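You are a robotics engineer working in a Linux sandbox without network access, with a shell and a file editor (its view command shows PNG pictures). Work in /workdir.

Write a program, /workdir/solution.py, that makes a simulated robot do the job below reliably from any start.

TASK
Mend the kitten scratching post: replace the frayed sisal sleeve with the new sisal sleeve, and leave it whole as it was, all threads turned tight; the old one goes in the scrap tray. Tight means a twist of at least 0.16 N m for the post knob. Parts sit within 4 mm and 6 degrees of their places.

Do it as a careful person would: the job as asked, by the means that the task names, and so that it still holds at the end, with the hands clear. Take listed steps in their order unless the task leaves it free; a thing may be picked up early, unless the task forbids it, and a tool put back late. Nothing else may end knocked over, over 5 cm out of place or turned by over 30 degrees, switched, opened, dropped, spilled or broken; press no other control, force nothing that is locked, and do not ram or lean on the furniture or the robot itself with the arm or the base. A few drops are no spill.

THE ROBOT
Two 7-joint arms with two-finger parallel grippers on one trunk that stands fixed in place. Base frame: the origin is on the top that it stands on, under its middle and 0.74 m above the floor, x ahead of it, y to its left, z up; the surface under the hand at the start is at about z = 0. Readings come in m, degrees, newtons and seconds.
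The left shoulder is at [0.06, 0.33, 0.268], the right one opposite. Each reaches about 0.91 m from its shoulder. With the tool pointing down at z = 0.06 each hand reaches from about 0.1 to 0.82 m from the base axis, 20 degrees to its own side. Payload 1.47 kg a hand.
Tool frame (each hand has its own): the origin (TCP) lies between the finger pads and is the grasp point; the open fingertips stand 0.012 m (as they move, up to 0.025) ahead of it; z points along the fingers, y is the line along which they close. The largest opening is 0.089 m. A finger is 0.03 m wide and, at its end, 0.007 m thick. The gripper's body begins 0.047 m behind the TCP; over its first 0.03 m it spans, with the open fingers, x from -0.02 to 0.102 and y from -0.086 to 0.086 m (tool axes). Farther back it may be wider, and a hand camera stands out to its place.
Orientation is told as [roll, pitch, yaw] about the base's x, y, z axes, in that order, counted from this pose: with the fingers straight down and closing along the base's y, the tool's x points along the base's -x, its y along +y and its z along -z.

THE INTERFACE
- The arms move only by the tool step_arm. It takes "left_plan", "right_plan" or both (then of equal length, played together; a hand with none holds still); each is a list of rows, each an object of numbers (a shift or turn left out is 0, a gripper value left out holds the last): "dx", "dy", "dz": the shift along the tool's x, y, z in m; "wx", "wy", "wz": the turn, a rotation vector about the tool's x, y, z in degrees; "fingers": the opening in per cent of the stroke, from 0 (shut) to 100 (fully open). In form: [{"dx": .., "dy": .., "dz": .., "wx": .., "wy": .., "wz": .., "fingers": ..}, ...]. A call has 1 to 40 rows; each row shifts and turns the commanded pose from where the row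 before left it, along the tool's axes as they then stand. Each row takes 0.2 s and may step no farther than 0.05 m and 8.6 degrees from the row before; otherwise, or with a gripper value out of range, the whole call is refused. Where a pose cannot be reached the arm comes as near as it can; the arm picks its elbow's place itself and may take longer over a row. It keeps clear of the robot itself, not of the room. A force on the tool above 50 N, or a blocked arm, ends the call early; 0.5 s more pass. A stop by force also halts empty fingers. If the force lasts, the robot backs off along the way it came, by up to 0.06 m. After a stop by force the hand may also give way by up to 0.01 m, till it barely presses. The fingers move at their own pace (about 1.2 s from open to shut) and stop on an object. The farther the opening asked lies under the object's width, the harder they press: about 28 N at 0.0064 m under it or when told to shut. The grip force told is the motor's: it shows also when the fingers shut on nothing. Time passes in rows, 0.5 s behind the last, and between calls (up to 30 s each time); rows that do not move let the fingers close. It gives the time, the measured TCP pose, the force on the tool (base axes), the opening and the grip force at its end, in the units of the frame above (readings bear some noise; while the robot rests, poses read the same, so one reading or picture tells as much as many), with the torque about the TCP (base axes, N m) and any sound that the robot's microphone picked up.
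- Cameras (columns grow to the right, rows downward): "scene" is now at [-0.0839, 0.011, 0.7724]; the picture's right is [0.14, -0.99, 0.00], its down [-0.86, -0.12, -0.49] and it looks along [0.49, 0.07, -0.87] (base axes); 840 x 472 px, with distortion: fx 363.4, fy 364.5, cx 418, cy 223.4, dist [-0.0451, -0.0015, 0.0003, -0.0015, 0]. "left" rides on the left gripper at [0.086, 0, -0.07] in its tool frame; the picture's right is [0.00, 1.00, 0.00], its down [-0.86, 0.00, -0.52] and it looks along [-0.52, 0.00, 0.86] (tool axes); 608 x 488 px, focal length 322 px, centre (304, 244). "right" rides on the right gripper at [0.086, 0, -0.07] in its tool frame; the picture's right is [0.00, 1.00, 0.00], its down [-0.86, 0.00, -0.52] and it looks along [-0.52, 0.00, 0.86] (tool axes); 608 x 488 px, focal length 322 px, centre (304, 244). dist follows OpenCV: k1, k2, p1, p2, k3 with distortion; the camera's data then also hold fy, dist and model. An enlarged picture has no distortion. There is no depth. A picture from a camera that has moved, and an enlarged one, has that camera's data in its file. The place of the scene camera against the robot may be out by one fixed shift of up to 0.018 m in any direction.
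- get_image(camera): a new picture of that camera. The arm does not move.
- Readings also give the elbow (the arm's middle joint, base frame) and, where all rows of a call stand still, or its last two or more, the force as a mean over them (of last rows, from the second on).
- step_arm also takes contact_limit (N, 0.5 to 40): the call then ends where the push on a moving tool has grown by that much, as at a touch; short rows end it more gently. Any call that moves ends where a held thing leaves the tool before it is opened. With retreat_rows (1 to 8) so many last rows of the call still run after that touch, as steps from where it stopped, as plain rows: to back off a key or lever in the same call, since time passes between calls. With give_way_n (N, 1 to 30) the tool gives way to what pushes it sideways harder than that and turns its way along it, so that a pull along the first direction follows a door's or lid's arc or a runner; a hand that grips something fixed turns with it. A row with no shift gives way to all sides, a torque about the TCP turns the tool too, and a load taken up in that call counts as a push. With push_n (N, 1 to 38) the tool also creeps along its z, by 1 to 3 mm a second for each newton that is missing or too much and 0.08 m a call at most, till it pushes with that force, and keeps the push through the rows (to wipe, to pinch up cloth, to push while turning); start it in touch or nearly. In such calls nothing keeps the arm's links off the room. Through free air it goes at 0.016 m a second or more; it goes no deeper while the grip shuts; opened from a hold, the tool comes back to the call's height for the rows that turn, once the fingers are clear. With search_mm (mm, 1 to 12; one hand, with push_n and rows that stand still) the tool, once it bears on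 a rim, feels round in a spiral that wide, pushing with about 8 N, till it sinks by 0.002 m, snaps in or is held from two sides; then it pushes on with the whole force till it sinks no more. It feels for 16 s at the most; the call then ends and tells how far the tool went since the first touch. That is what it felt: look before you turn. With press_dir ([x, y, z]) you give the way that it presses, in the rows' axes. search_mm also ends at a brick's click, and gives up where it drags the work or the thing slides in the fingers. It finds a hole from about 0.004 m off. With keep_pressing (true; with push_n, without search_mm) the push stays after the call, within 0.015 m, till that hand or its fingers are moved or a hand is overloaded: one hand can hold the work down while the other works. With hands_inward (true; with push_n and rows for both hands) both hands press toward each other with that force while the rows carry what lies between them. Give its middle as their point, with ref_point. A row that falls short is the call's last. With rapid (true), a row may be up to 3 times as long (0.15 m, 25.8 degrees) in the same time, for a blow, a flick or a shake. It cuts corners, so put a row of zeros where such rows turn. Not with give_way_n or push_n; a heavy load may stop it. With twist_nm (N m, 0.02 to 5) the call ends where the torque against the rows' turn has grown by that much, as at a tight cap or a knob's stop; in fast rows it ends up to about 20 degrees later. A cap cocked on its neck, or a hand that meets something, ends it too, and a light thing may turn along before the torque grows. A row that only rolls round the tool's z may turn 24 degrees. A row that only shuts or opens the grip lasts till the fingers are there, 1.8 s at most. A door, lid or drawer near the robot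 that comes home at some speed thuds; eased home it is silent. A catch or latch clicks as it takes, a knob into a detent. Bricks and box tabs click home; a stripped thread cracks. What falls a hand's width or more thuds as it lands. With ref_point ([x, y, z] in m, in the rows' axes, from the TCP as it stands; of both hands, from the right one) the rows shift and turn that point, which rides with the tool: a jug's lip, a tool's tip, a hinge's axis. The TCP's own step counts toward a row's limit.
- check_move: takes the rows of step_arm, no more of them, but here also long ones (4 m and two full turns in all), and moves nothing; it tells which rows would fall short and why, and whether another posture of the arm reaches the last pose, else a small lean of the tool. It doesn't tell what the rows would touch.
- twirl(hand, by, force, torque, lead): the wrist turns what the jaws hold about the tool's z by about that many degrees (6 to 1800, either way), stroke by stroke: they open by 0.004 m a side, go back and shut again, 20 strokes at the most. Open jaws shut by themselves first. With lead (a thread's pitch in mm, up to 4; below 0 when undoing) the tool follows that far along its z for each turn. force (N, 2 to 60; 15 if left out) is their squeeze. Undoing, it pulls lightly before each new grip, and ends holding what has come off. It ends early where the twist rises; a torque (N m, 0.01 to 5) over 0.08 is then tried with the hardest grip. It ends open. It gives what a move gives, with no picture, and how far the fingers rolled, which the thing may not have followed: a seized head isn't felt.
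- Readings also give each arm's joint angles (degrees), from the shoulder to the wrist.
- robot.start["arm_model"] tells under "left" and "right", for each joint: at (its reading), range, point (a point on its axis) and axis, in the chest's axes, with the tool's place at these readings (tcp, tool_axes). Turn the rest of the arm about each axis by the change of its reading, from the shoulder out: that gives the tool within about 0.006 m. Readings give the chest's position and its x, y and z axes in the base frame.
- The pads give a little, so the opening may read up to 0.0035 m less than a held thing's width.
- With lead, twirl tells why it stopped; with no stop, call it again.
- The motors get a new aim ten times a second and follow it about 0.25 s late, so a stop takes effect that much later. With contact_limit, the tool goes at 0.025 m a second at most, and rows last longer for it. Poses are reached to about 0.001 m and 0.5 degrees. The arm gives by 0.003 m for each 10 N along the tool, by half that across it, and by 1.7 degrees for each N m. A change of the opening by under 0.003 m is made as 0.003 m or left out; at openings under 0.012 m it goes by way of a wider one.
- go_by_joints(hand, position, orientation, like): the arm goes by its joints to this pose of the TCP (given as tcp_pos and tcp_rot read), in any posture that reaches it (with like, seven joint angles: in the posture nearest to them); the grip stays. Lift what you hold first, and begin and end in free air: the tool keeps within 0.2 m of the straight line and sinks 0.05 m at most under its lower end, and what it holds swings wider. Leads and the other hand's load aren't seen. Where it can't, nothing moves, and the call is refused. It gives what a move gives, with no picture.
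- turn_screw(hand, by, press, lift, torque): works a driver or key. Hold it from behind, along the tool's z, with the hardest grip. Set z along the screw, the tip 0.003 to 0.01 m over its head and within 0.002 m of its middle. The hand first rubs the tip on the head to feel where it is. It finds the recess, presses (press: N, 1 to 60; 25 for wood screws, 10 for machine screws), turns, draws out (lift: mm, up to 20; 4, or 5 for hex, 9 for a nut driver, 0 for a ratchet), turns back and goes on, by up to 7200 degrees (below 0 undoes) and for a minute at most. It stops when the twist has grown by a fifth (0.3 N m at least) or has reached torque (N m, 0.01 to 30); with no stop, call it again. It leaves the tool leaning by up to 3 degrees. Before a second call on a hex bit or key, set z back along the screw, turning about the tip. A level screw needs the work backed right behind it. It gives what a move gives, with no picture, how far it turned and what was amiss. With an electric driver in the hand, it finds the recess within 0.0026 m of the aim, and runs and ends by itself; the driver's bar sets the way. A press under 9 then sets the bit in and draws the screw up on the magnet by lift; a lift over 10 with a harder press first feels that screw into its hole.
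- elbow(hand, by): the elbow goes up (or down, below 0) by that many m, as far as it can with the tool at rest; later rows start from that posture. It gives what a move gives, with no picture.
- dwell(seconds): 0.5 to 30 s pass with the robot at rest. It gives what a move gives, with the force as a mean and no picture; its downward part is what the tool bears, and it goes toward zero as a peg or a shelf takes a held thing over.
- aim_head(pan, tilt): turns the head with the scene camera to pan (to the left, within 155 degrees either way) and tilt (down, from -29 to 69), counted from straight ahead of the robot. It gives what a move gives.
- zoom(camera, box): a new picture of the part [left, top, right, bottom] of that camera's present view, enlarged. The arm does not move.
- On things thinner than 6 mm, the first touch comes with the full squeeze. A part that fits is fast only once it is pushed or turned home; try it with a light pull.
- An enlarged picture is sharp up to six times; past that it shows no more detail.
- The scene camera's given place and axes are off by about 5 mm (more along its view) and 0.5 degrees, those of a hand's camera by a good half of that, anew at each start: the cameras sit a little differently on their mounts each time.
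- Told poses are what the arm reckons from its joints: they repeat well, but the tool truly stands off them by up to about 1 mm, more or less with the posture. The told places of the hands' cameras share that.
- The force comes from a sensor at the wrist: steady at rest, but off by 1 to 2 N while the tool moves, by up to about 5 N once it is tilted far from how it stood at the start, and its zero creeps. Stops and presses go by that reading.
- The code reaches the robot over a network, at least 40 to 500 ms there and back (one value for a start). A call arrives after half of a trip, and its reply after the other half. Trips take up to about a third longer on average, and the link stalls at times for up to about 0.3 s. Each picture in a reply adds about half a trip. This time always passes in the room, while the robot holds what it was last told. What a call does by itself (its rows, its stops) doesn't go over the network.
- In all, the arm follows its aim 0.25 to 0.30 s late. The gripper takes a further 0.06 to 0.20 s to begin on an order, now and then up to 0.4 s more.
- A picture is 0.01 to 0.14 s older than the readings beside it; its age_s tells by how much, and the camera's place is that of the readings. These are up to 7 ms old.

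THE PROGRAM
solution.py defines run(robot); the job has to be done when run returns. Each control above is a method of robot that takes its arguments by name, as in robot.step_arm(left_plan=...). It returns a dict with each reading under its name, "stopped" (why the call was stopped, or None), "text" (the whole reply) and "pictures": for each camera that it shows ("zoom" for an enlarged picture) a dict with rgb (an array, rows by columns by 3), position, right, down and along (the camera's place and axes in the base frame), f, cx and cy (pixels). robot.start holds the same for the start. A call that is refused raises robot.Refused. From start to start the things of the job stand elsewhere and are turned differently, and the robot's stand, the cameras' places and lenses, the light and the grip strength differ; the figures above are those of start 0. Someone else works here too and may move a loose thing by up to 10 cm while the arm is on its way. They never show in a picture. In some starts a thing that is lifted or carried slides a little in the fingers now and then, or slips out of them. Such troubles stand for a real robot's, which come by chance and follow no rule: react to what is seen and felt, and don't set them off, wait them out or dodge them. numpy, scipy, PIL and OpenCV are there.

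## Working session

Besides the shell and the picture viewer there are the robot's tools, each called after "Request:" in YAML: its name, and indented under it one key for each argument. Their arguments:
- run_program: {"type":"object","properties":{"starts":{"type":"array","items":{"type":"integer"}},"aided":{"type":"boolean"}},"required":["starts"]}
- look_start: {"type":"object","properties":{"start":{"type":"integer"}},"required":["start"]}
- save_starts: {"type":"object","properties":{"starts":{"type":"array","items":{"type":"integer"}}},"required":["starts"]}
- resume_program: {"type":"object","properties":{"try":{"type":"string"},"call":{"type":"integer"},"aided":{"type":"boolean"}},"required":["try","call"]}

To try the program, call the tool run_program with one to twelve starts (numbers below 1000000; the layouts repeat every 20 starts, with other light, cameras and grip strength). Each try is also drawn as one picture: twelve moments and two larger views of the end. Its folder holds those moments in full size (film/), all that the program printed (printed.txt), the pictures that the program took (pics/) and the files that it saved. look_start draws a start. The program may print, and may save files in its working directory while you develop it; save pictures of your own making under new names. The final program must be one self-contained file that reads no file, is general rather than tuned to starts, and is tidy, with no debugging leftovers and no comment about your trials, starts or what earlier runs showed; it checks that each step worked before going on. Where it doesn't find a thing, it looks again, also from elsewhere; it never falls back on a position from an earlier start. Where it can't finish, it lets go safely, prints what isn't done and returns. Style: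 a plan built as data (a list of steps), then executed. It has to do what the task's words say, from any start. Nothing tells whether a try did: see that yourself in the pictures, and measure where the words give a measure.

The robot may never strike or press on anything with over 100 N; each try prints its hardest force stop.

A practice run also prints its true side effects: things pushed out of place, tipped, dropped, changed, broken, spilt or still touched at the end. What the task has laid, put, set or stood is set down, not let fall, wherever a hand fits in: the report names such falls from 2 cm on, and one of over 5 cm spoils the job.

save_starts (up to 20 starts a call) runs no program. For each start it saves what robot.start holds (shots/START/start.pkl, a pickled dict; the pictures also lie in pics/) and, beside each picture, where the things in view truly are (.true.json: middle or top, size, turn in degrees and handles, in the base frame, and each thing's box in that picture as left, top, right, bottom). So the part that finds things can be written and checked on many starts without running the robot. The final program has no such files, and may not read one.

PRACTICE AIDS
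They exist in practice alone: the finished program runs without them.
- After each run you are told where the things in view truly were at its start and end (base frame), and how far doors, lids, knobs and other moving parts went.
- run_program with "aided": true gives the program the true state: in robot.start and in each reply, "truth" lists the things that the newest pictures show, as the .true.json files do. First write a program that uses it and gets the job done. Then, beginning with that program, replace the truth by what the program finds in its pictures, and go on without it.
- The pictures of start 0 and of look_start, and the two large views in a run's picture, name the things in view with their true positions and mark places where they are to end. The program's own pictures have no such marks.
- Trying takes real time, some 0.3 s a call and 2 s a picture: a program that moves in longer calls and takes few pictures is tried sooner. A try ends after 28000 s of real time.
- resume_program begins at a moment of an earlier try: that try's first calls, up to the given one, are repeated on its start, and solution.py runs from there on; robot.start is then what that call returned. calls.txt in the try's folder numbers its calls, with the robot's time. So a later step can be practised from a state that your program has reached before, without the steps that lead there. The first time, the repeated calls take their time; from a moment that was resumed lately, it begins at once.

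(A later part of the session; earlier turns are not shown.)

View /tmp/m.png

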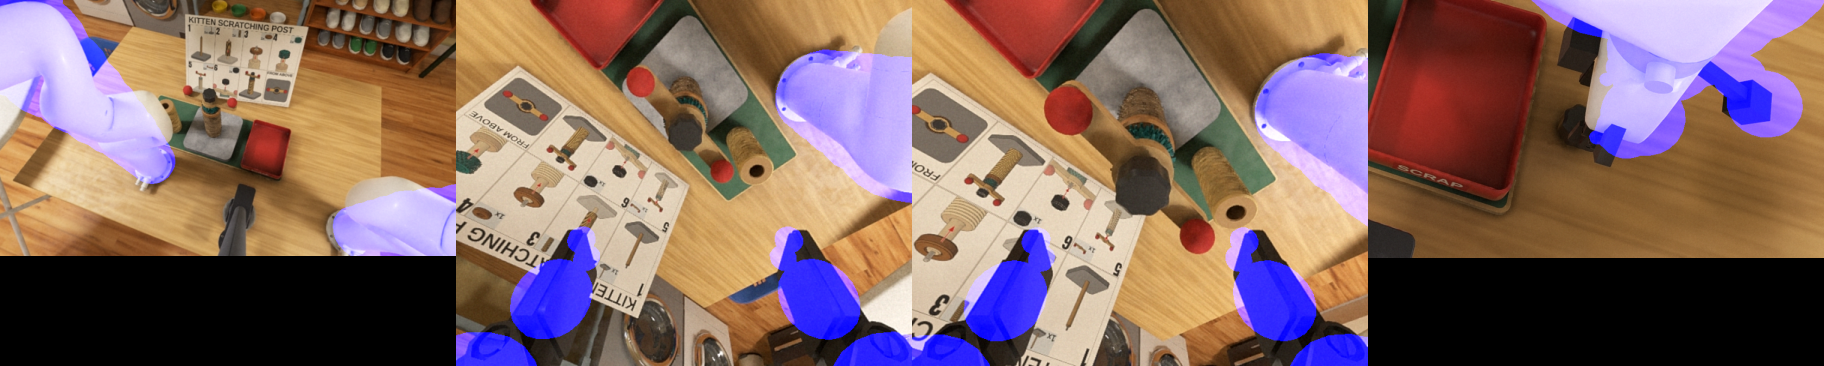

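```bash
cd /workdir && cat src/1_head.py src/2_arm.py
```

```text
"""Mend the kitten scratching post: swap its frayed sisal sleeve for the new one.

The post is a loose foot with a rod. On the rod sit, from below, the sleeve, an oak ring, a brush ring
and a toy arm; a knob on a threaded stud holds them. PLAN, at the end of this file, lists the steps.

Lengths are in metres and angles in degrees. A tool pose is [x, y, z, yaw, lean]: at lean 0 the fingers
point down, and above 0 they point toward the heading yaw, with the hand's camera beneath them.
"""
from dataclasses import dataclass

import cv2
import numpy as np
from scipy.optimize import least_squares
from scipy.spatial.transform import Rotation

# --------------------------------------------------------------------------------------------- things

ROD_RADIUS, ROD_TOP, STUD_TOP = 0.01, 0.242, 0.257
BALL_RADIUS, BALL_REACH, BALL_RISE = 0.014, 0.066, 0.0185
THREAD_PITCH_MM, THREAD_LENGTH = 1.25, 0.007
TIGHT_NM = 0.25
STROKE = 0.089
TOUCH_N = 4.5


@dataclass(frozen=True)
class Slab:
    """A thing with a rectangular ground plan. Its place is the middle of its top."""
    name: str
    half: tuple         # half its length and width
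    corner: float       # radius of its corners
    top: float


@dataclass(frozen=True)
class Part:
    """A part of the post. Its place is the middle of its round body."""
    name: str
    width: float        # between the jaws
    radius: float
    bore: float         # radius of its hole
    height: float
    seat: float         # z of its underside on the post
    grip: float         # distance of the grasp point from its middle
    lean: float = 0.0   # of the hand that holds it upright


BOARD = Slab("board", (0.275, 0.1), 0.01, 0.01)
FOOT = Slab("post's foot", (0.09, 0.09), 0.02, 0.032)
TRAY = Slab("scrap tray", (0.093, 0.07), 0.012, 0.042)
LEAFLET = Slab("leaflet", (0.21, 0.0965), 0.0, 0.265)
TRAY_FLOOR = 0.014

KNOB = Part("post knob", 0.036, 0.018, 0.0, 0.028, 0.243, 0.015)
TOY = Part("toy arm", 0.046, 0.023, 0.012, 0.015, 0.228, 0.018)
BRUSH = Part("brush ring", 0.051, 0.027, 0.012, 0.03, 0.198, 0.012)
OAK = Part("oak ring", 0.055, 0.029, 0.012, 0.016, 0.182, 0.0215)
OLD = Part("frayed sleeve", 0.052, 0.027, 0.012, 0.15, 0.032, 0.05, 50.0)
NEW = Part("new sleeve", 0.052, 0.027, 0.012, 0.15, 0.032, 0.05, 50.0)
TOY_BALLS = np.array([[BALL_REACH, 0, BALL_RISE], [-BALL_REACH, 0, BALL_RISE]])


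class Trouble(Exception):
    """Something did not go as it should."""


class Slipped(Trouble):
    """The held part has left the fingers."""


class NoWay(Trouble):
    """There is no clear route to a pose."""


# ------------------------------------------------------------------------------------------- geometry

def wrap(angle, period=360.0):
    """The angle brought to within half a period of zero."""
    return (angle + period / 2) % period - period / 2


def heading(yaw):
    yaw = np.radians(yaw)
    return np.stack([np.cos(yaw), np.sin(yaw)], -1)


def bearing(vector):
    return np.degrees(np.arctan2(vector[..., 1], vector[..., 0]))


def norm(vectors):
    return np.linalg.norm(vectors, axis=-1)


def unit(vectors):
    return vectors / np.maximum(norm(vectors), 1e-12)[..., None]


def grid(*values):
    """Rows with every combination of the values."""
    return np.stack(np.meshgrid(*values, indexing="ij"), -1).reshape(-1, len(values))


def pose(xy, z, yaw, lean=0.0):
    return np.array([xy[0], xy[1], z, yaw, lean], float)


def at_height(tool_pose, z):
    return pose(tool_pose, z, *tool_pose[3:])


def raised(tool_pose, by):
    return at_height(tool_pose, tool_pose[2] + by)


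def tool_axes(yaw, lean):
    """The tool's axes, as columns in the base frame."""
    yaw, lean = np.broadcast_arrays(np.radians(yaw), np.radians(lean))
    cy, sy, cl, sl = np.cos(yaw), np.sin(yaw), np.cos(lean), np.sin(lean)
    columns = [[-cl * cy, -cl * sy, -sl], [-sy, cy, 0 * cy], [sl * cy, sl * sy, -cl]]
    return np.stack([np.stack(column, -1) for column in columns], -1)


@dataclass(frozen=True, eq=False)
class Place:
    """A point with axes (as columns), or an array of such."""
    centre: np.ndarray
    axes: np.ndarray

    @classmethod
    def at(cls, xy, z, yaw=0.0, roll=0.0):
        """Rolled about its own x, which points along the heading yaw."""
        x, y, z, yaw, roll = np.broadcast_arrays(*np.asarray(xy, float).T, z, yaw, roll)
        turn = Rotation.from_euler("xz", np.stack([roll, yaw], -1), degrees=True)
        return cls(np.stack([x, y, z], -1), turn.as_matrix())

    @property
    def xy(self):
        return self.centre[..., :2]

    @property
    def z(self):
        return self.centre[..., 2]

    @property
    def axis(self):
        return self.axes[..., 2]

    @property
    def yaw(self):
        return bearing(self.axes[..., 0])

    @property
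    def tilt(self):
        return np.degrees(np.arccos(np.clip(self.axis[..., 2], -1, 1)))

    def __getitem__(self, index):
        return Place(self.centre[index], self.axes[index])

    def __matmul__(self, other):
        return Place(self.centre + (self.axes @ other.centre[..., None])[..., 0], self.axes @ other.axes)

    def inverse(self):
        return Place(-self.axes.T @ self.centre, self.axes.T)

    def points(self, local):
        return self.centre[..., None, :] + local @ np.swapaxes(self.axes, -1, -2)

    def balls(self, local):
        """Balls [x, y, z, radius] given in these axes."""
        return np.column_stack([self.points(local[:, :3]), local[:, 3]])


def half_height(part, axis):
    """How far the part's round body reaches under its middle, with its axis pointing this way."""
    return abs(axis[..., 2]) * part.height / 2 + norm(axis[..., :2]) * part.width / 2


def part_balls(part):
    """Balls [x, y, z, radius] that cover the part, in its own axes."""
    if part is TOY:
        ends = np.vstack([TOY_BALLS, TOY_BALLS * [1, 0, 0], TOY_BALLS * [0.6, 0, 0]])
        return np.vstack([np.insert(ends, 3, BALL_RADIUS + 0.001, 1), [0, 0, 0, part.radius]])
    spread = max(part.height / 2 - 0.023, 0)
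    return grid([0], [0], np.linspace(-spread, spread, 1 + int(spread / 0.015)), [part.radius + 0.003])


def corners(slab, place):
    return place.points(np.array([[1, 1, 0], [-1, 1, 0], [-1, -1, 0], [1, -1, 0]]) * [*slab.half, 0])


def block(xy, top, half=(0.0, 0.0), yaw=0.0, radius=0.0):
    """An upright obstacle on the table: a rectangle grown by a radius."""
    return [xy[0], xy[1], *heading(yaw), *half, radius, top]


def blocks_of(thing, place):
    """Blocks that cover the thing."""
    if isinstance(thing, Part):
        return [block((x, y), z + radius, radius=radius) for x, y, z, radius in place.balls(part_balls(thing))]
    if thing is TRAY:
        ends = corners(TRAY, place)
        return [block((a + b) / 2, TRAY.top, (norm(a - b) / 2, 0), bearing(a - b), 0.003)
                for a, b in zip(ends, np.roll(ends, 1, 0))]
    if thing is LEAFLET:
        return [block(place.xy + 0.067 * step * heading(place.yaw + 90), LEAFLET.top * (step + 0.2),
                      np.subtract(LEAFLET.half, (0, 0.067 * step)), place.yaw) for step in np.arange(5) / 5]
    return [block(place.xy, thing.top, thing.half, place.yaw)]


def outside(points, blocks):
    """How far each point lies outside the ground plan of each block (below 0: inside)."""
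    x, y, cos, sin, half_u, half_v, radius, _ = np.asarray(blocks).T
    dx, dy = points[..., 0, None] - x, points[..., 1, None] - y
    u, v = abs(dx * cos + dy * sin) - half_u, abs(dy * cos - dx * sin) - half_v
    return np.hypot(np.maximum(u, 0), np.maximum(v, 0)) + np.minimum(np.maximum(u, v), 0) - radius


def clearance(points, blocks):
    """The distance of each point from the nearest block."""
    aside, above = outside(points, blocks), points[..., 2, None] - np.asarray(blocks)[:, 7]
    gap = np.hypot(np.maximum(aside, 0), np.maximum(above, 0)) + np.minimum(np.maximum(aside, above), 0)
    return gap.min(-1)


# ----------------------------------------------------------------------------------------------- arms

class Link:
    """The robot and its latest readings."""

    def __init__(self, robot):
        self.robot, self.now = robot, robot.start

    def call(self, name, **arguments):
        try:
            reply = getattr(self.robot, name)(**arguments)
        except self.robot.Refused as refusal:
            raise Trouble(f"{name} was refused: {refusal}") from refusal
        if "left_tcp_pos" in reply:
            self.now = reply
        return reply


def finger_balls(opening):
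    """Balls [x, y, z, radius] in the tool frame that cover the fingers and the palm."""
    side = opening / 2 + 0.004
    finger = np.array([[0.006, side, 0.013, 0.006], [-0.006, side, 0.013, 0.006], [0, side + 0.003, -0.012, 0.014],
                       [0, side + 0.014, -0.05, 0.022]])
    return np.vstack([finger, finger * [1, -1, 1, 1], [0, 0, -0.068, 0.021]])


class Arm:
    """One arm: its kinematics, the rehearsal of routes, and checked moves."""

    # Balls in the tool frame that cover the hand behind its fingers, with the camera.
    HAND = np.array([[0, 0.045, -0.09, 0.03], [0, -0.045, -0.09, 0.03], [0, 0, -0.118, 0.04], [0, 0, -0.16, 0.045],
                     [0, 0, -0.205, 0.045], [0, 0, -0.25, 0.05], [0.092, 0, -0.08, 0.026], [0.06, 0, -0.11, 0.018]])
    LINK_RADIUS = 0.07
    FULL_STRETCH = 0.645    # from shoulder to wrist
    # The least x and z of a route's middle stretch, and the share of the way before and after that stretch.
    DETOURS = [(-1, 0, 0.3), (-1, 0.2, 0), (-1, 0.33, 0), (-1, 0.42, 0), (0.25, 0.33, 0.3), (0.3, 0.45, 0.2)]

    def __init__(self, link, side):
        self.link, self.side = link, side
        model, chest = link.robot.start["arm_model"][side], np.array(link.now["chest position"])
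        self.zero, self.limits = np.radians(model["at"]), np.radians(model["range"])
        self.points, self.axes = np.array(model["point"]) + chest, unit(np.array(model["axis"]))
        self.home = Place(np.array(model["tcp"]) + chest, np.array(model["tool_axes"]).T)
        self.shoulder = self.points[0, :2]
        self.aim = self.tool

    def reading(self, name):
        return np.array(self.link.now[f"{self.side}_{name}"], float)

    @property
    def joints(self):
        return np.radians(self.reading("joint angles"))[None]

    @property
    def tool(self):
        """The tool's place as it is read."""
        turn = Rotation.from_euler("xyz", self.reading("tcp_rot"), degrees=True).as_matrix()
        return Place(self.reading("tcp_pos"), turn @ np.diag([-1.0, 1.0, -1.0]))

    @property
    def pose(self):
        """The pose that the arm was last told to hold."""
        yaw = bearing(self.aim.axes[:, 1]) - 90
        lean = np.degrees(np.arctan2(self.aim.axis[:2] @ heading(yaw), -self.aim.axis[2]))
        rolled = -np.sign(self.axes[6] @ self.home.axis) * self.reading("joint angles")[6]
        expected = self.easy_yaw(self.aim.xy) + rolled
        return pose(self.aim.xy, self.aim.z, expected + wrap(yaw - expected), lean)

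    def easy_yaw(self, xy):
        """The yaw at which the wrist is in the middle of its range over this place."""
        return bearing(np.asarray(xy)[..., :2] - self.shoulder) + 180

    def unwound(self, poses):
        """The poses with their yaw counted so that the wrist need not pass its stop."""
        poses = np.array(poses, float)
        easy = self.easy_yaw(poses)
        poses[..., 3] = easy + wrap(poses[..., 3] - easy)
        return poses

    def forward(self, joints):
        """Points and axes of the joints, and the tool's place, for rows of joint angles."""
        turn, shift = np.tile(np.eye(3), (len(joints), 1, 1)), np.zeros((len(joints), 3))
        points, axes = [], []
        for point, axis, angles in zip(self.points, self.axes, (joints - self.zero).T):
            points.append(turn @ point + shift)
            axes.append(turn @ axis)
            turn = turn @ Rotation.from_rotvec(angles[:, None] * axis).as_matrix()
            shift = points[-1] - turn @ point
        return np.stack(points, 1), np.stack(axes, 1), Place(shift, turn) @ self.home

    def balls(self, joints, front):
        """Centres and radii of the front balls (fingers and load), then of balls that cover hand and forearm."""
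        points, _, tool = self.forward(joints)
        hand = np.vstack([front, self.HAND])
        share = np.linspace(0, 1, 5)[:, None]
        forearm = points[:, None, 5] * (1 - share) + points[:, None, 3] * share
        return np.concatenate([tool.points(hand[:, :3]), forearm], 1), np.r_[hand[:, 3], [self.LINK_RADIUS] * 5]

    def body(self):
        """Balls that cover the whole arm as it stands."""
        centres, radii = self.balls(self.joints, finger_balls(self.reading("width")))
        points = self.forward(self.joints)[0][0]
        upper = np.vstack([np.linspace([*self.shoulder, 0.05], points[1], 5), np.linspace(points[1], points[3], 6)])
        return np.vstack([np.column_stack([centres[0], radii]), np.insert(upper, 3, self.LINK_RADIUS, 1)])

    def follow(self, joints, poses):
        """The least change of the joints that brings the tool to nearby poses, and how far that stretches the arm."""
        wanted = tool_axes(poses[:, 3], poses[:, 4])
        for _ in range(3):
            points, axes, tool = self.forward(joints)
            askew = Rotation.from_matrix(wanted @ tool.axes.transpose(0, 2, 1)).as_rotvec()
            error = np.hstack([poses[:, :3] - tool.centre, askew])
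            effect = np.concatenate([np.cross(axes, tool.centre[:, None] - points), axes], 2)
            damped = effect.transpose(0, 2, 1) @ effect + 1e-3 * np.eye(6)
            joints = joints + np.clip(effect @ np.linalg.solve(damped, error[..., None]), -0.5, 0.5)[..., 0]
        return joints, np.where(norm(error[:, :3]) < 0.02, norm(points[:, 5] - points[:, 1]), self.FULL_STRETCH)

    def rehearse(self, routes, front, blocks, other=None):
        """A cost for each route, by its nearness to obstacles and joint stops; infinite where it can't be taken.

        On an upright leg the front balls may come near the table and whatever stands right beneath the tool.
        """
        routes, blocks = self.unwound(routes), np.array(blocks)
        joints, start = np.tile(self.joints, (len(routes), 1)), np.tile(self.pose, (len(routes), 1))
        others = other.body() if other else None
        gaps, margins, length = [], [], 0
        for end in routes.transpose(1, 0, 2):
            upright = norm((end - start)[:, :2]) < 0.02
            beside = blocks[(outside(end[upright], blocks) > 0.005).all(0)]
            steps = int(np.max(abs(end - start) / [0.025, 0.025, 0.03, 15, 15])) + 1
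            for share in np.linspace(0, 1, steps + 1)[1:]:
                joints, stretch = self.follow(joints, start + share * (end - start))
                centres, radii = self.balls(joints, front)
                gap = np.minimum(clearance(centres, blocks), centres[..., 2])
                if gaps:
                    gap[upright, :len(front)] = clearance(centres[upright, :len(front)], beside)
                if other:
                    gap = np.minimum(gap, (norm(centres[:, :, None] - others[:, :3]) - others[:, 3]).min(-1))
                gaps.append(gap - radii)
                to_stops = np.degrees(np.minimum(joints - self.limits[:, 0], self.limits[:, 1] - joints))
                margins.append(np.column_stack([to_stops, 500 * (self.FULL_STRETCH - stretch)]))
            length = length + norm((end - start) / [1, 1, 1, 600, 600])
            start = end
        gap, margin = np.min(gaps[1:], 0), np.min(margins, 0)
        cost = np.exp(-gap / 0.015).sum(1) + 3 * np.exp(-np.maximum(margin, 0) / 20).sum(1) + 0.6 * length
        possible = (gap > np.minimum(0.002, gaps[0] - 0.002)).all(1) & (margin > np.minimum(4, margins[0] - 1)).all(1)
        return np.where(possible, cost, np.inf)

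    def routes(self, goals, rise):
        """Ways to each goal that end with a descent by rise: direct, or by a stretch that is higher and farther out."""
        here, routes = self.pose, []
        for goal in self.unwound(goals):
            entry = raised(goal, rise)
            for least_x, least_z, inset in self.DETOURS:
                middle = np.array([here + inset * (entry - here), entry + inset * (here - entry)])
                middle[:, [0, 2]] = np.maximum(middle[:, [0, 2]], [least_x, least_z])
                routes.append([here, *middle, entry, goal])
        return np.array(routes)

    def rows(self, poses):
        """The rows that lead from the commanded pose through these poses."""
        rows, before = [], self.aim
        for target in poses:
            after = Place(target[:3], tool_axes(*target[3:]))
            step = before.inverse() @ after
            numbers = np.r_[step.centre, Rotation.from_matrix(step.axes).as_rotvec(degrees=True)]
            rows.append(dict(zip(("dx", "dy", "dz", "wx", "wy", "wz"), numbers.tolist())))
            before = after
        return rows

    def path(self, route, stride, turn, ease):
        """Poses along the route, at most a stride and a turn apart; with ease, each leg starts and ends slowly."""
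        poses, start = [], self.pose
        for end in self.unwound(route):
            if norm(end[:2] - start[:2]) < 0.05 and abs(wrap(end[3] - start[3])) < 30:
                end[3] = start[3] + wrap(end[3] - start[3])
            length = max(norm(end[:3] - start[:3]) / stride, norm(end[3:] - start[3:]) / turn, 0.1)
            ramp = [1 / 3, 2 / 3] if ease and length > 2 else [1 / 2] if ease and length > 0.5 else []
            paces = np.array(ramp + [1] * int(np.ceil(length - len(ramp))) + ramp[::-1])
            poses += [start + share * (end - start) for share in np.cumsum(paces) / paces.sum()]
            start = end
        return poses

    def can_take(self, route):
        """Whether the robot itself finds the route within its reach."""
        rows = self.rows(self.path(route, 0.2, 60, ease=False))
        try:
            return "would fall short" not in self.link.call("check_move", **{f"{self.side}_plan": rows})["text"]
        except Trouble:
            return False

    def act(self, name, **arguments):
        """A call after which the commanded pose is known only from the readings; gives why it stopped."""
        stopped = self.link.call(name, **arguments)["stopped"] or ""
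        self.aim = self.tool
        return stopped

    def move(self, *route, speed=0.2, opening=None, touch=None):
        """Go through the route. With touch (N), end at a contact and tell whether there was one."""
        poses = self.path(route, 0.2 * speed, 8.0, ease=touch is None)
        options = {} if touch is None else {"contact_limit": touch}
        for first in range(0, len(poses), 40):
            batch = poses[first:first + 40]
            rows = self.rows(batch)
            if opening is not None:
                rows[0]["fingers"] = min(100.0, 100 * opening / STROKE)
            stopped = self.act("step_arm", **{f"{self.side}_plan": rows}, **options)
            if "left the tool" in stopped:
                raise Slipped("the part has left the fingers")
            if touch is not None and "as was asked" in stopped:
                return True
            if stopped:
                raise Trouble(f"the {self.side} arm {stopped}")
            wanted = tool_axes(*batch[-1][3:])
            off, askew = self.aim.centre - batch[-1][:3], Rotation.from_matrix(wanted.T @ self.aim.axes).as_rotvec()
            if norm(off) > 0.004 or norm(askew) > np.radians(2):
                raise Trouble(f"the {self.side} arm fell short of its pose")
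            self.aim = Place(batch[-1][:3] + 0.25 * off, wanted @ Rotation.from_rotvec(0.25 * askew).as_matrix())
        return False

    def fingers(self, opening):
        """Drive the jaws to this opening."""
        self.link.call("step_arm", **{f"{self.side}_plan": [{"fingers": min(100.0, 100 * opening / STROKE)}]})
```

```bash
cd /workdir && cat src/3_vision.py && cat dev/truth_bench.py
```

```text
# --------------------------------------------------------------------------------------------- vision

RANDOM = np.random.default_rng(0)
UNMOVED = Place(np.zeros(3), np.eye(3))


def nudge(numbers):
    """A place made of a shift and a rotation vector."""
    return Place(numbers[..., :3], Rotation.from_rotvec(numbers[..., 3:], degrees=True).as_matrix())


def sample(image, pixels):
    """The image's values at rows of pixel positions; zero outside it."""
    return cv2.remap(image, np.clip(pixels, -9, 2000).astype(np.float32), None, cv2.INTER_LINEAR)


class View:
    """A picture with its camera, its edges and colours, and what stands in its way."""

    def __init__(self, name, picture, mounts, robot_balls):
        self.name, self.mounts, self.robot_balls = name, mounts, robot_balls
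        self.told = Place(np.array(picture["position"]), np.column_stack([picture[key] for key in ("right", "down", "along")]))
        self.focal = np.array([picture["f"], picture.get("fy") or picture["f"]])
        self.middle = np.array([picture["cx"], picture["cy"]]) - 0.5
        rgb = np.asarray(picture["rgb"], np.float32)
        if picture.get("dist") is not None:
            lens = np.vstack([np.column_stack([np.diag(self.focal), self.middle]), [0, 0, 1]])
            rgb = cv2.undistort(rgb, lens, np.array(picture["dist"], float))
        red, green, blue = np.moveaxis(np.log(rgb + 10), 2, 0)
        self.tones = np.dstack([(red + green + blue) / 3, red - green, blue - green])
        self.edge_maps = {}
        self.hide(np.zeros((0, 4)))

    @property
    def camera(self):
        return self.told @ self.mounts.get(self.name, UNMOVED)

    def project(self, points):
        """Pixel positions and depths."""
        camera = self.camera
        local = (points - camera.centre) @ camera.axes
        return self.middle + self.focal * local[..., :2] / np.maximum(local[..., 2:], 1e-4), local[..., 2]

    def hide(self, balls):
        """Take all that lies behind the robot or these balls as unseen."""
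        balls = np.vstack([self.robot_balls, balls])
        self.depth = np.full(self.tones.shape[:2], 9.0, np.float32)
        rims, depths = self.project(ball_rims(balls[:, :3], balls[:, 3], self.camera.centre))
        for index in np.argsort(-depths.mean(1)):
            if depths[index].min() > 0.005:
                cv2.fillConvexPoly(self.depth, np.round(rims[index]).astype(np.int32), float(depths[index].mean()))

    def sees(self, pixels, depths):
        return sample(self.depth, np.round(pixels)) > np.maximum(depths, 0.01)

    def edge_map(self, level):
        """At 1 / 2 ** level of the size: on edges, a unit vector at twice the angle of their normal."""
        if level not in self.edge_maps:
            tones = self.tones * np.float32([1.0, 1.5, 1.0])
            for _ in range(level):
                tones = cv2.pyrDown(tones)
            tones = cv2.GaussianBlur(tones, (0, 0), 0.5 if level else 1.0)
            across, down = (cv2.Sobel(tones, -1, *order, scale=1 / 8) for order in ((1, 0), (0, 1)))
            power = (across ** 2 + down ** 2).sum(2)
            doubled = np.dstack([(across ** 2 - down ** 2).sum(2), 2 * (across * down).sum(2)])
            self.edge_maps[level] = doubled / (cv2.dilate(power, np.ones((3, 3)), iterations=2) + 0.025 ** 2)[..., None]
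        return self.edge_maps[level]

    def edges_along(self, lines, tolerance):
        """For each segment of these lines, how well an edge follows it (-1 to 1) and whether it is in view."""
        pixels, depths = self.project(lines)
        level = int(np.clip(np.round(np.log2(self.focal[0] * tolerance / max(np.median(depths[:, 0]), 0.05))), 0, 3))
        middles, (dx, dy) = (pixels[:, 1:] + pixels[:, :-1]) / 2, np.moveaxis(unit(np.diff(pixels, axis=1)), 2, 0)
        edges = sample(self.edge_map(level), middles / 2 ** level)
        return edges[..., 0] * (dy ** 2 - dx ** 2) - edges[..., 1] * 2 * dx * dy, self.sees(middles, depths[:, 1:])


def ball_rims(centres, radii, eye, count=24):
    """The circles along which balls are seen against their background."""
    sight, radii = centres - eye, np.asarray(radii)[..., None]
    share = np.minimum((radii / norm(sight)[..., None]) ** 2, 1)
    across = unit(np.cross(sight, [0.6, 0.8, 0.1]))
    plane = np.stack([across, np.cross(unit(sight), across)], -2) * (radii * np.sqrt(1 - share))[..., None]
    return (centres - share * sight)[..., None, :] + heading(np.linspace(0, 360, count + 1)) @ plane


def best_numbers(merit, spread, tolerances, count=200):
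    """Numbers near zero for which merit(rows of numbers, tolerance) is greatest, by drawing ever closer lots."""
    mean, factor = np.zeros(len(spread)), np.eye(len(spread))
    for tolerance in tolerances:
        lots = mean + np.vstack([0 * mean, RANDOM.standard_normal((count, len(spread))) @ factor.T])
        best = lots[np.argsort(0.002 * (lots ** 2).sum(1) - merit(lots * spread, tolerance))[:count // 8]]
        weights = np.linspace(1, 0.1, len(best)) ** 2
        mean = np.average(best, 0, weights)
        factor = np.linalg.cholesky(np.cov(best.T, aweights=weights) + 0.1 * factor @ factor.T)
    return mean * spread


TRUE={KNOB:'post knob',TOY:'toy arm',BRUSH:'grooming brush ring',OAK:'oak ring',OLD:'frayed sisal sleeve',NEW:'new sisal sleeve',TRAY:'scrap tray inside',LEAFLET:'scratching post leaflet'}
class Bench:
    def __init__(s,link,arms):
        s.link=link; s.arms=arms; s.places={}; s.last_seen={}; s.eyes=s; s.T=link.robot.T
    def pic(s,tag,cam): s.link.robot.tag=tag; return s.link.call('get_image',camera=cam)['pictures'][cam]
    def hand(s,arm): return s.pic('hand',arm.side)
    def zoom(s,tag,c,r):
        p=s.link.robot.start['pictures']['scene'] if not hasattr(s,'sc') else s.sc
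        d=np.array(c)-p['position']; z=d@p['along']; u=p['cx']+p['f']*(d@p['right'])/z; v=p['cy']+p['f']*(d@p['down'])/z; k=p['f']*r/z
        s.link.robot.tag=tag
        try: s.link.call('zoom',camera='scene',box=[int(max(u-k,0)),int(max(v-k,0)),int(min(u+k,839)),int(min(v+k,471))])
        except Trouble as e: print('  ',e)
    def true(s,p):
        t=s.T[TRUE[p]]; tilt=t.get('tilt',0)
        if abs(tilt-90)<8 and p not in (KNOB,TOY): return Place.at(t['centre'][:2],t['centre'][2],t['yaw'],90)
        if 8<tilt<172: return None
        c=t.get('centre',t.get('top'))
        return Place.at(c[:2],c[2]-.0125*(p is TOY) if isinstance(p,Part) else p.top,t['yaw']+(90 if p is TRAY else 0),180*(tilt>90))
    def survey(s):
        s.sc=s.pic('survey','scene')
        for p in TRUE:
            if p is not NEW: s.places[p]=s.true(p)
        t=s.places[TOY]; s.places[FOOT]=Place.at(t.xy,FOOT.top,t.yaw); s.places[BOARD]=Place.at(t.xy,BOARD.top,t.yaw)
        s.zoom('survey_zoom',[*t.xy,.1],.33)
    def calibrate(s,views): pass
    def seat(s,p): f=s.places[FOOT]; return Place.at(f.xy,p.seat+p.height/2,f.yaw)
    @property
    def stack(s): return [p for p,q in s.places.items() if isinstance(p,Part) and norm(q.xy-s.places[FOOT].xy)<.012]
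    def note(s,p,place): s.places[p]=place
    def forget(s,p): q=s.places.pop(p); s.last_seen[p]=q.xy; return q
    def look_over(s,arm=None):
        s.zoom('foot',s.places[FOOT].centre+[0,0,.08],.17); s.pic('over','scene')
        if arm: s.pic('over',arm.side)
        s.places[TRAY]=s.true(TRAY)
    def confirm(s,p,arm):
        s.pic('confirm '+p.name,arm.side); s.zoom('confirm '+p.name,s.places[p].centre,.12); q=s.true(p)
        if q is None or norm(q.centre-s.places[p].centre)>.03: print('MOVED',p.name); s.forget(p); return False
        s.places[p]=q; return True
    def in_hand(s,p,g,arm):
        s.pic('held '+p.name,arm.side); t=s.T[TRUE[p]]; c=(arm.tool.inverse()@Place(np.array(t['centre'])-[0,0,.0125*(p is TOY)],np.eye(3))).centre
        print('  inhand',p.name,np.round(1000*(c-g.centre),1),t['tilt'])
        return Place(c,g.axes) if norm(c-g.centre)>.002 else g
    def lookouts(s,p): f=s.places[FOOT]; return f.points(np.array([[.2,0,0],[-.2,0,0],[0,.12,0],[0,-.1,0]]))[:,:2]
    def search(s,p,views):
        if len(views)<4: return False
        s.pic('search '+p.name,'scene'); s.zoom('search '+p.name,s.places[FOOT].centre,.35); q=s.true(p)
        if q is None: raise RuntimeError('lying '+p.name)
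        s.places[p]=q; return True
    def blocks(s):
        robot=[block((0,0),.12,radius=.06),block((-.01,0),.9,radius=.03)]+[block(a.shoulder,.33,radius=.085) for a in s.arms]
        return robot+([block(s.places[FOOT].xy,STUD_TOP,radius=ROD_RADIUS)] if FOOT in s.places else [])+[b for t,q in s.places.items() for b in blocks_of(t,q)]
    def is_aside(s,p): return p in s.places and outside(s.places[p].centre,blocks_of(BOARD,s.places[BOARD]))[0]>.04
    def free_spots(self, part):
        """Rows [x, y, yaw] at which the part has room on the bare table, not far from the post."""
        on_table = np.vstack([corners(slab, self.places[slab])[:, :2] for slab in (BOARD, LEAFLET) if slab in self.places]
                             + [each.shoulder for each in self.arms])
        low, high = on_table.min(0) + [0.14, 0], on_table.max(0)
        spots = grid(np.arange(low[0], high[0], 0.02), np.arange(low[1], high[1], 0.02), np.arange(0, 360, 45))
        balls, blocks = part_balls(part), np.array(self.blocks())
        centres = Place.at(spots[:, :2], 0.0, spots[:, 2]).points(balls[:, :3])
        gaps = outside(centres, blocks) - balls[:, 3, None]
        room, elbow_room = gaps.min((1, 2)), gaps[..., blocks[:, -1] > 0.12].min((1, 2))
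        merit = 4 * np.minimum(room, 0.025) + 3 * np.minimum(elbow_room, 0.12) - norm(spots[:, :2] - self.places[FOOT].xy)
        left = (room > 0.01) & (elbow_room > 0.05) & ((centres[..., :2] >= low) & (centres[..., :2] <= high)).all((1, 2))
        left &= norm(spots[:, :2] - self.last_seen.get(part, self.places[FOOT].xy)) > 0.07
        chosen = []
        while len(chosen) < 12 and left.any():
            apart = norm(spots[:, :2] - spots[left][np.argmax(merit[left]), :2])
            chosen.append(spots[left & (apart == 0)])
            left &= apart > 0.07
        if not chosen:
            raise Trouble(f"there is no room for the {part.name}")
        return np.vstack(chosen)
_att=attempt
def attempt(job,title,*a): print('==',title,job.bench.link.now['t']); return _att(job,title,*a)
```

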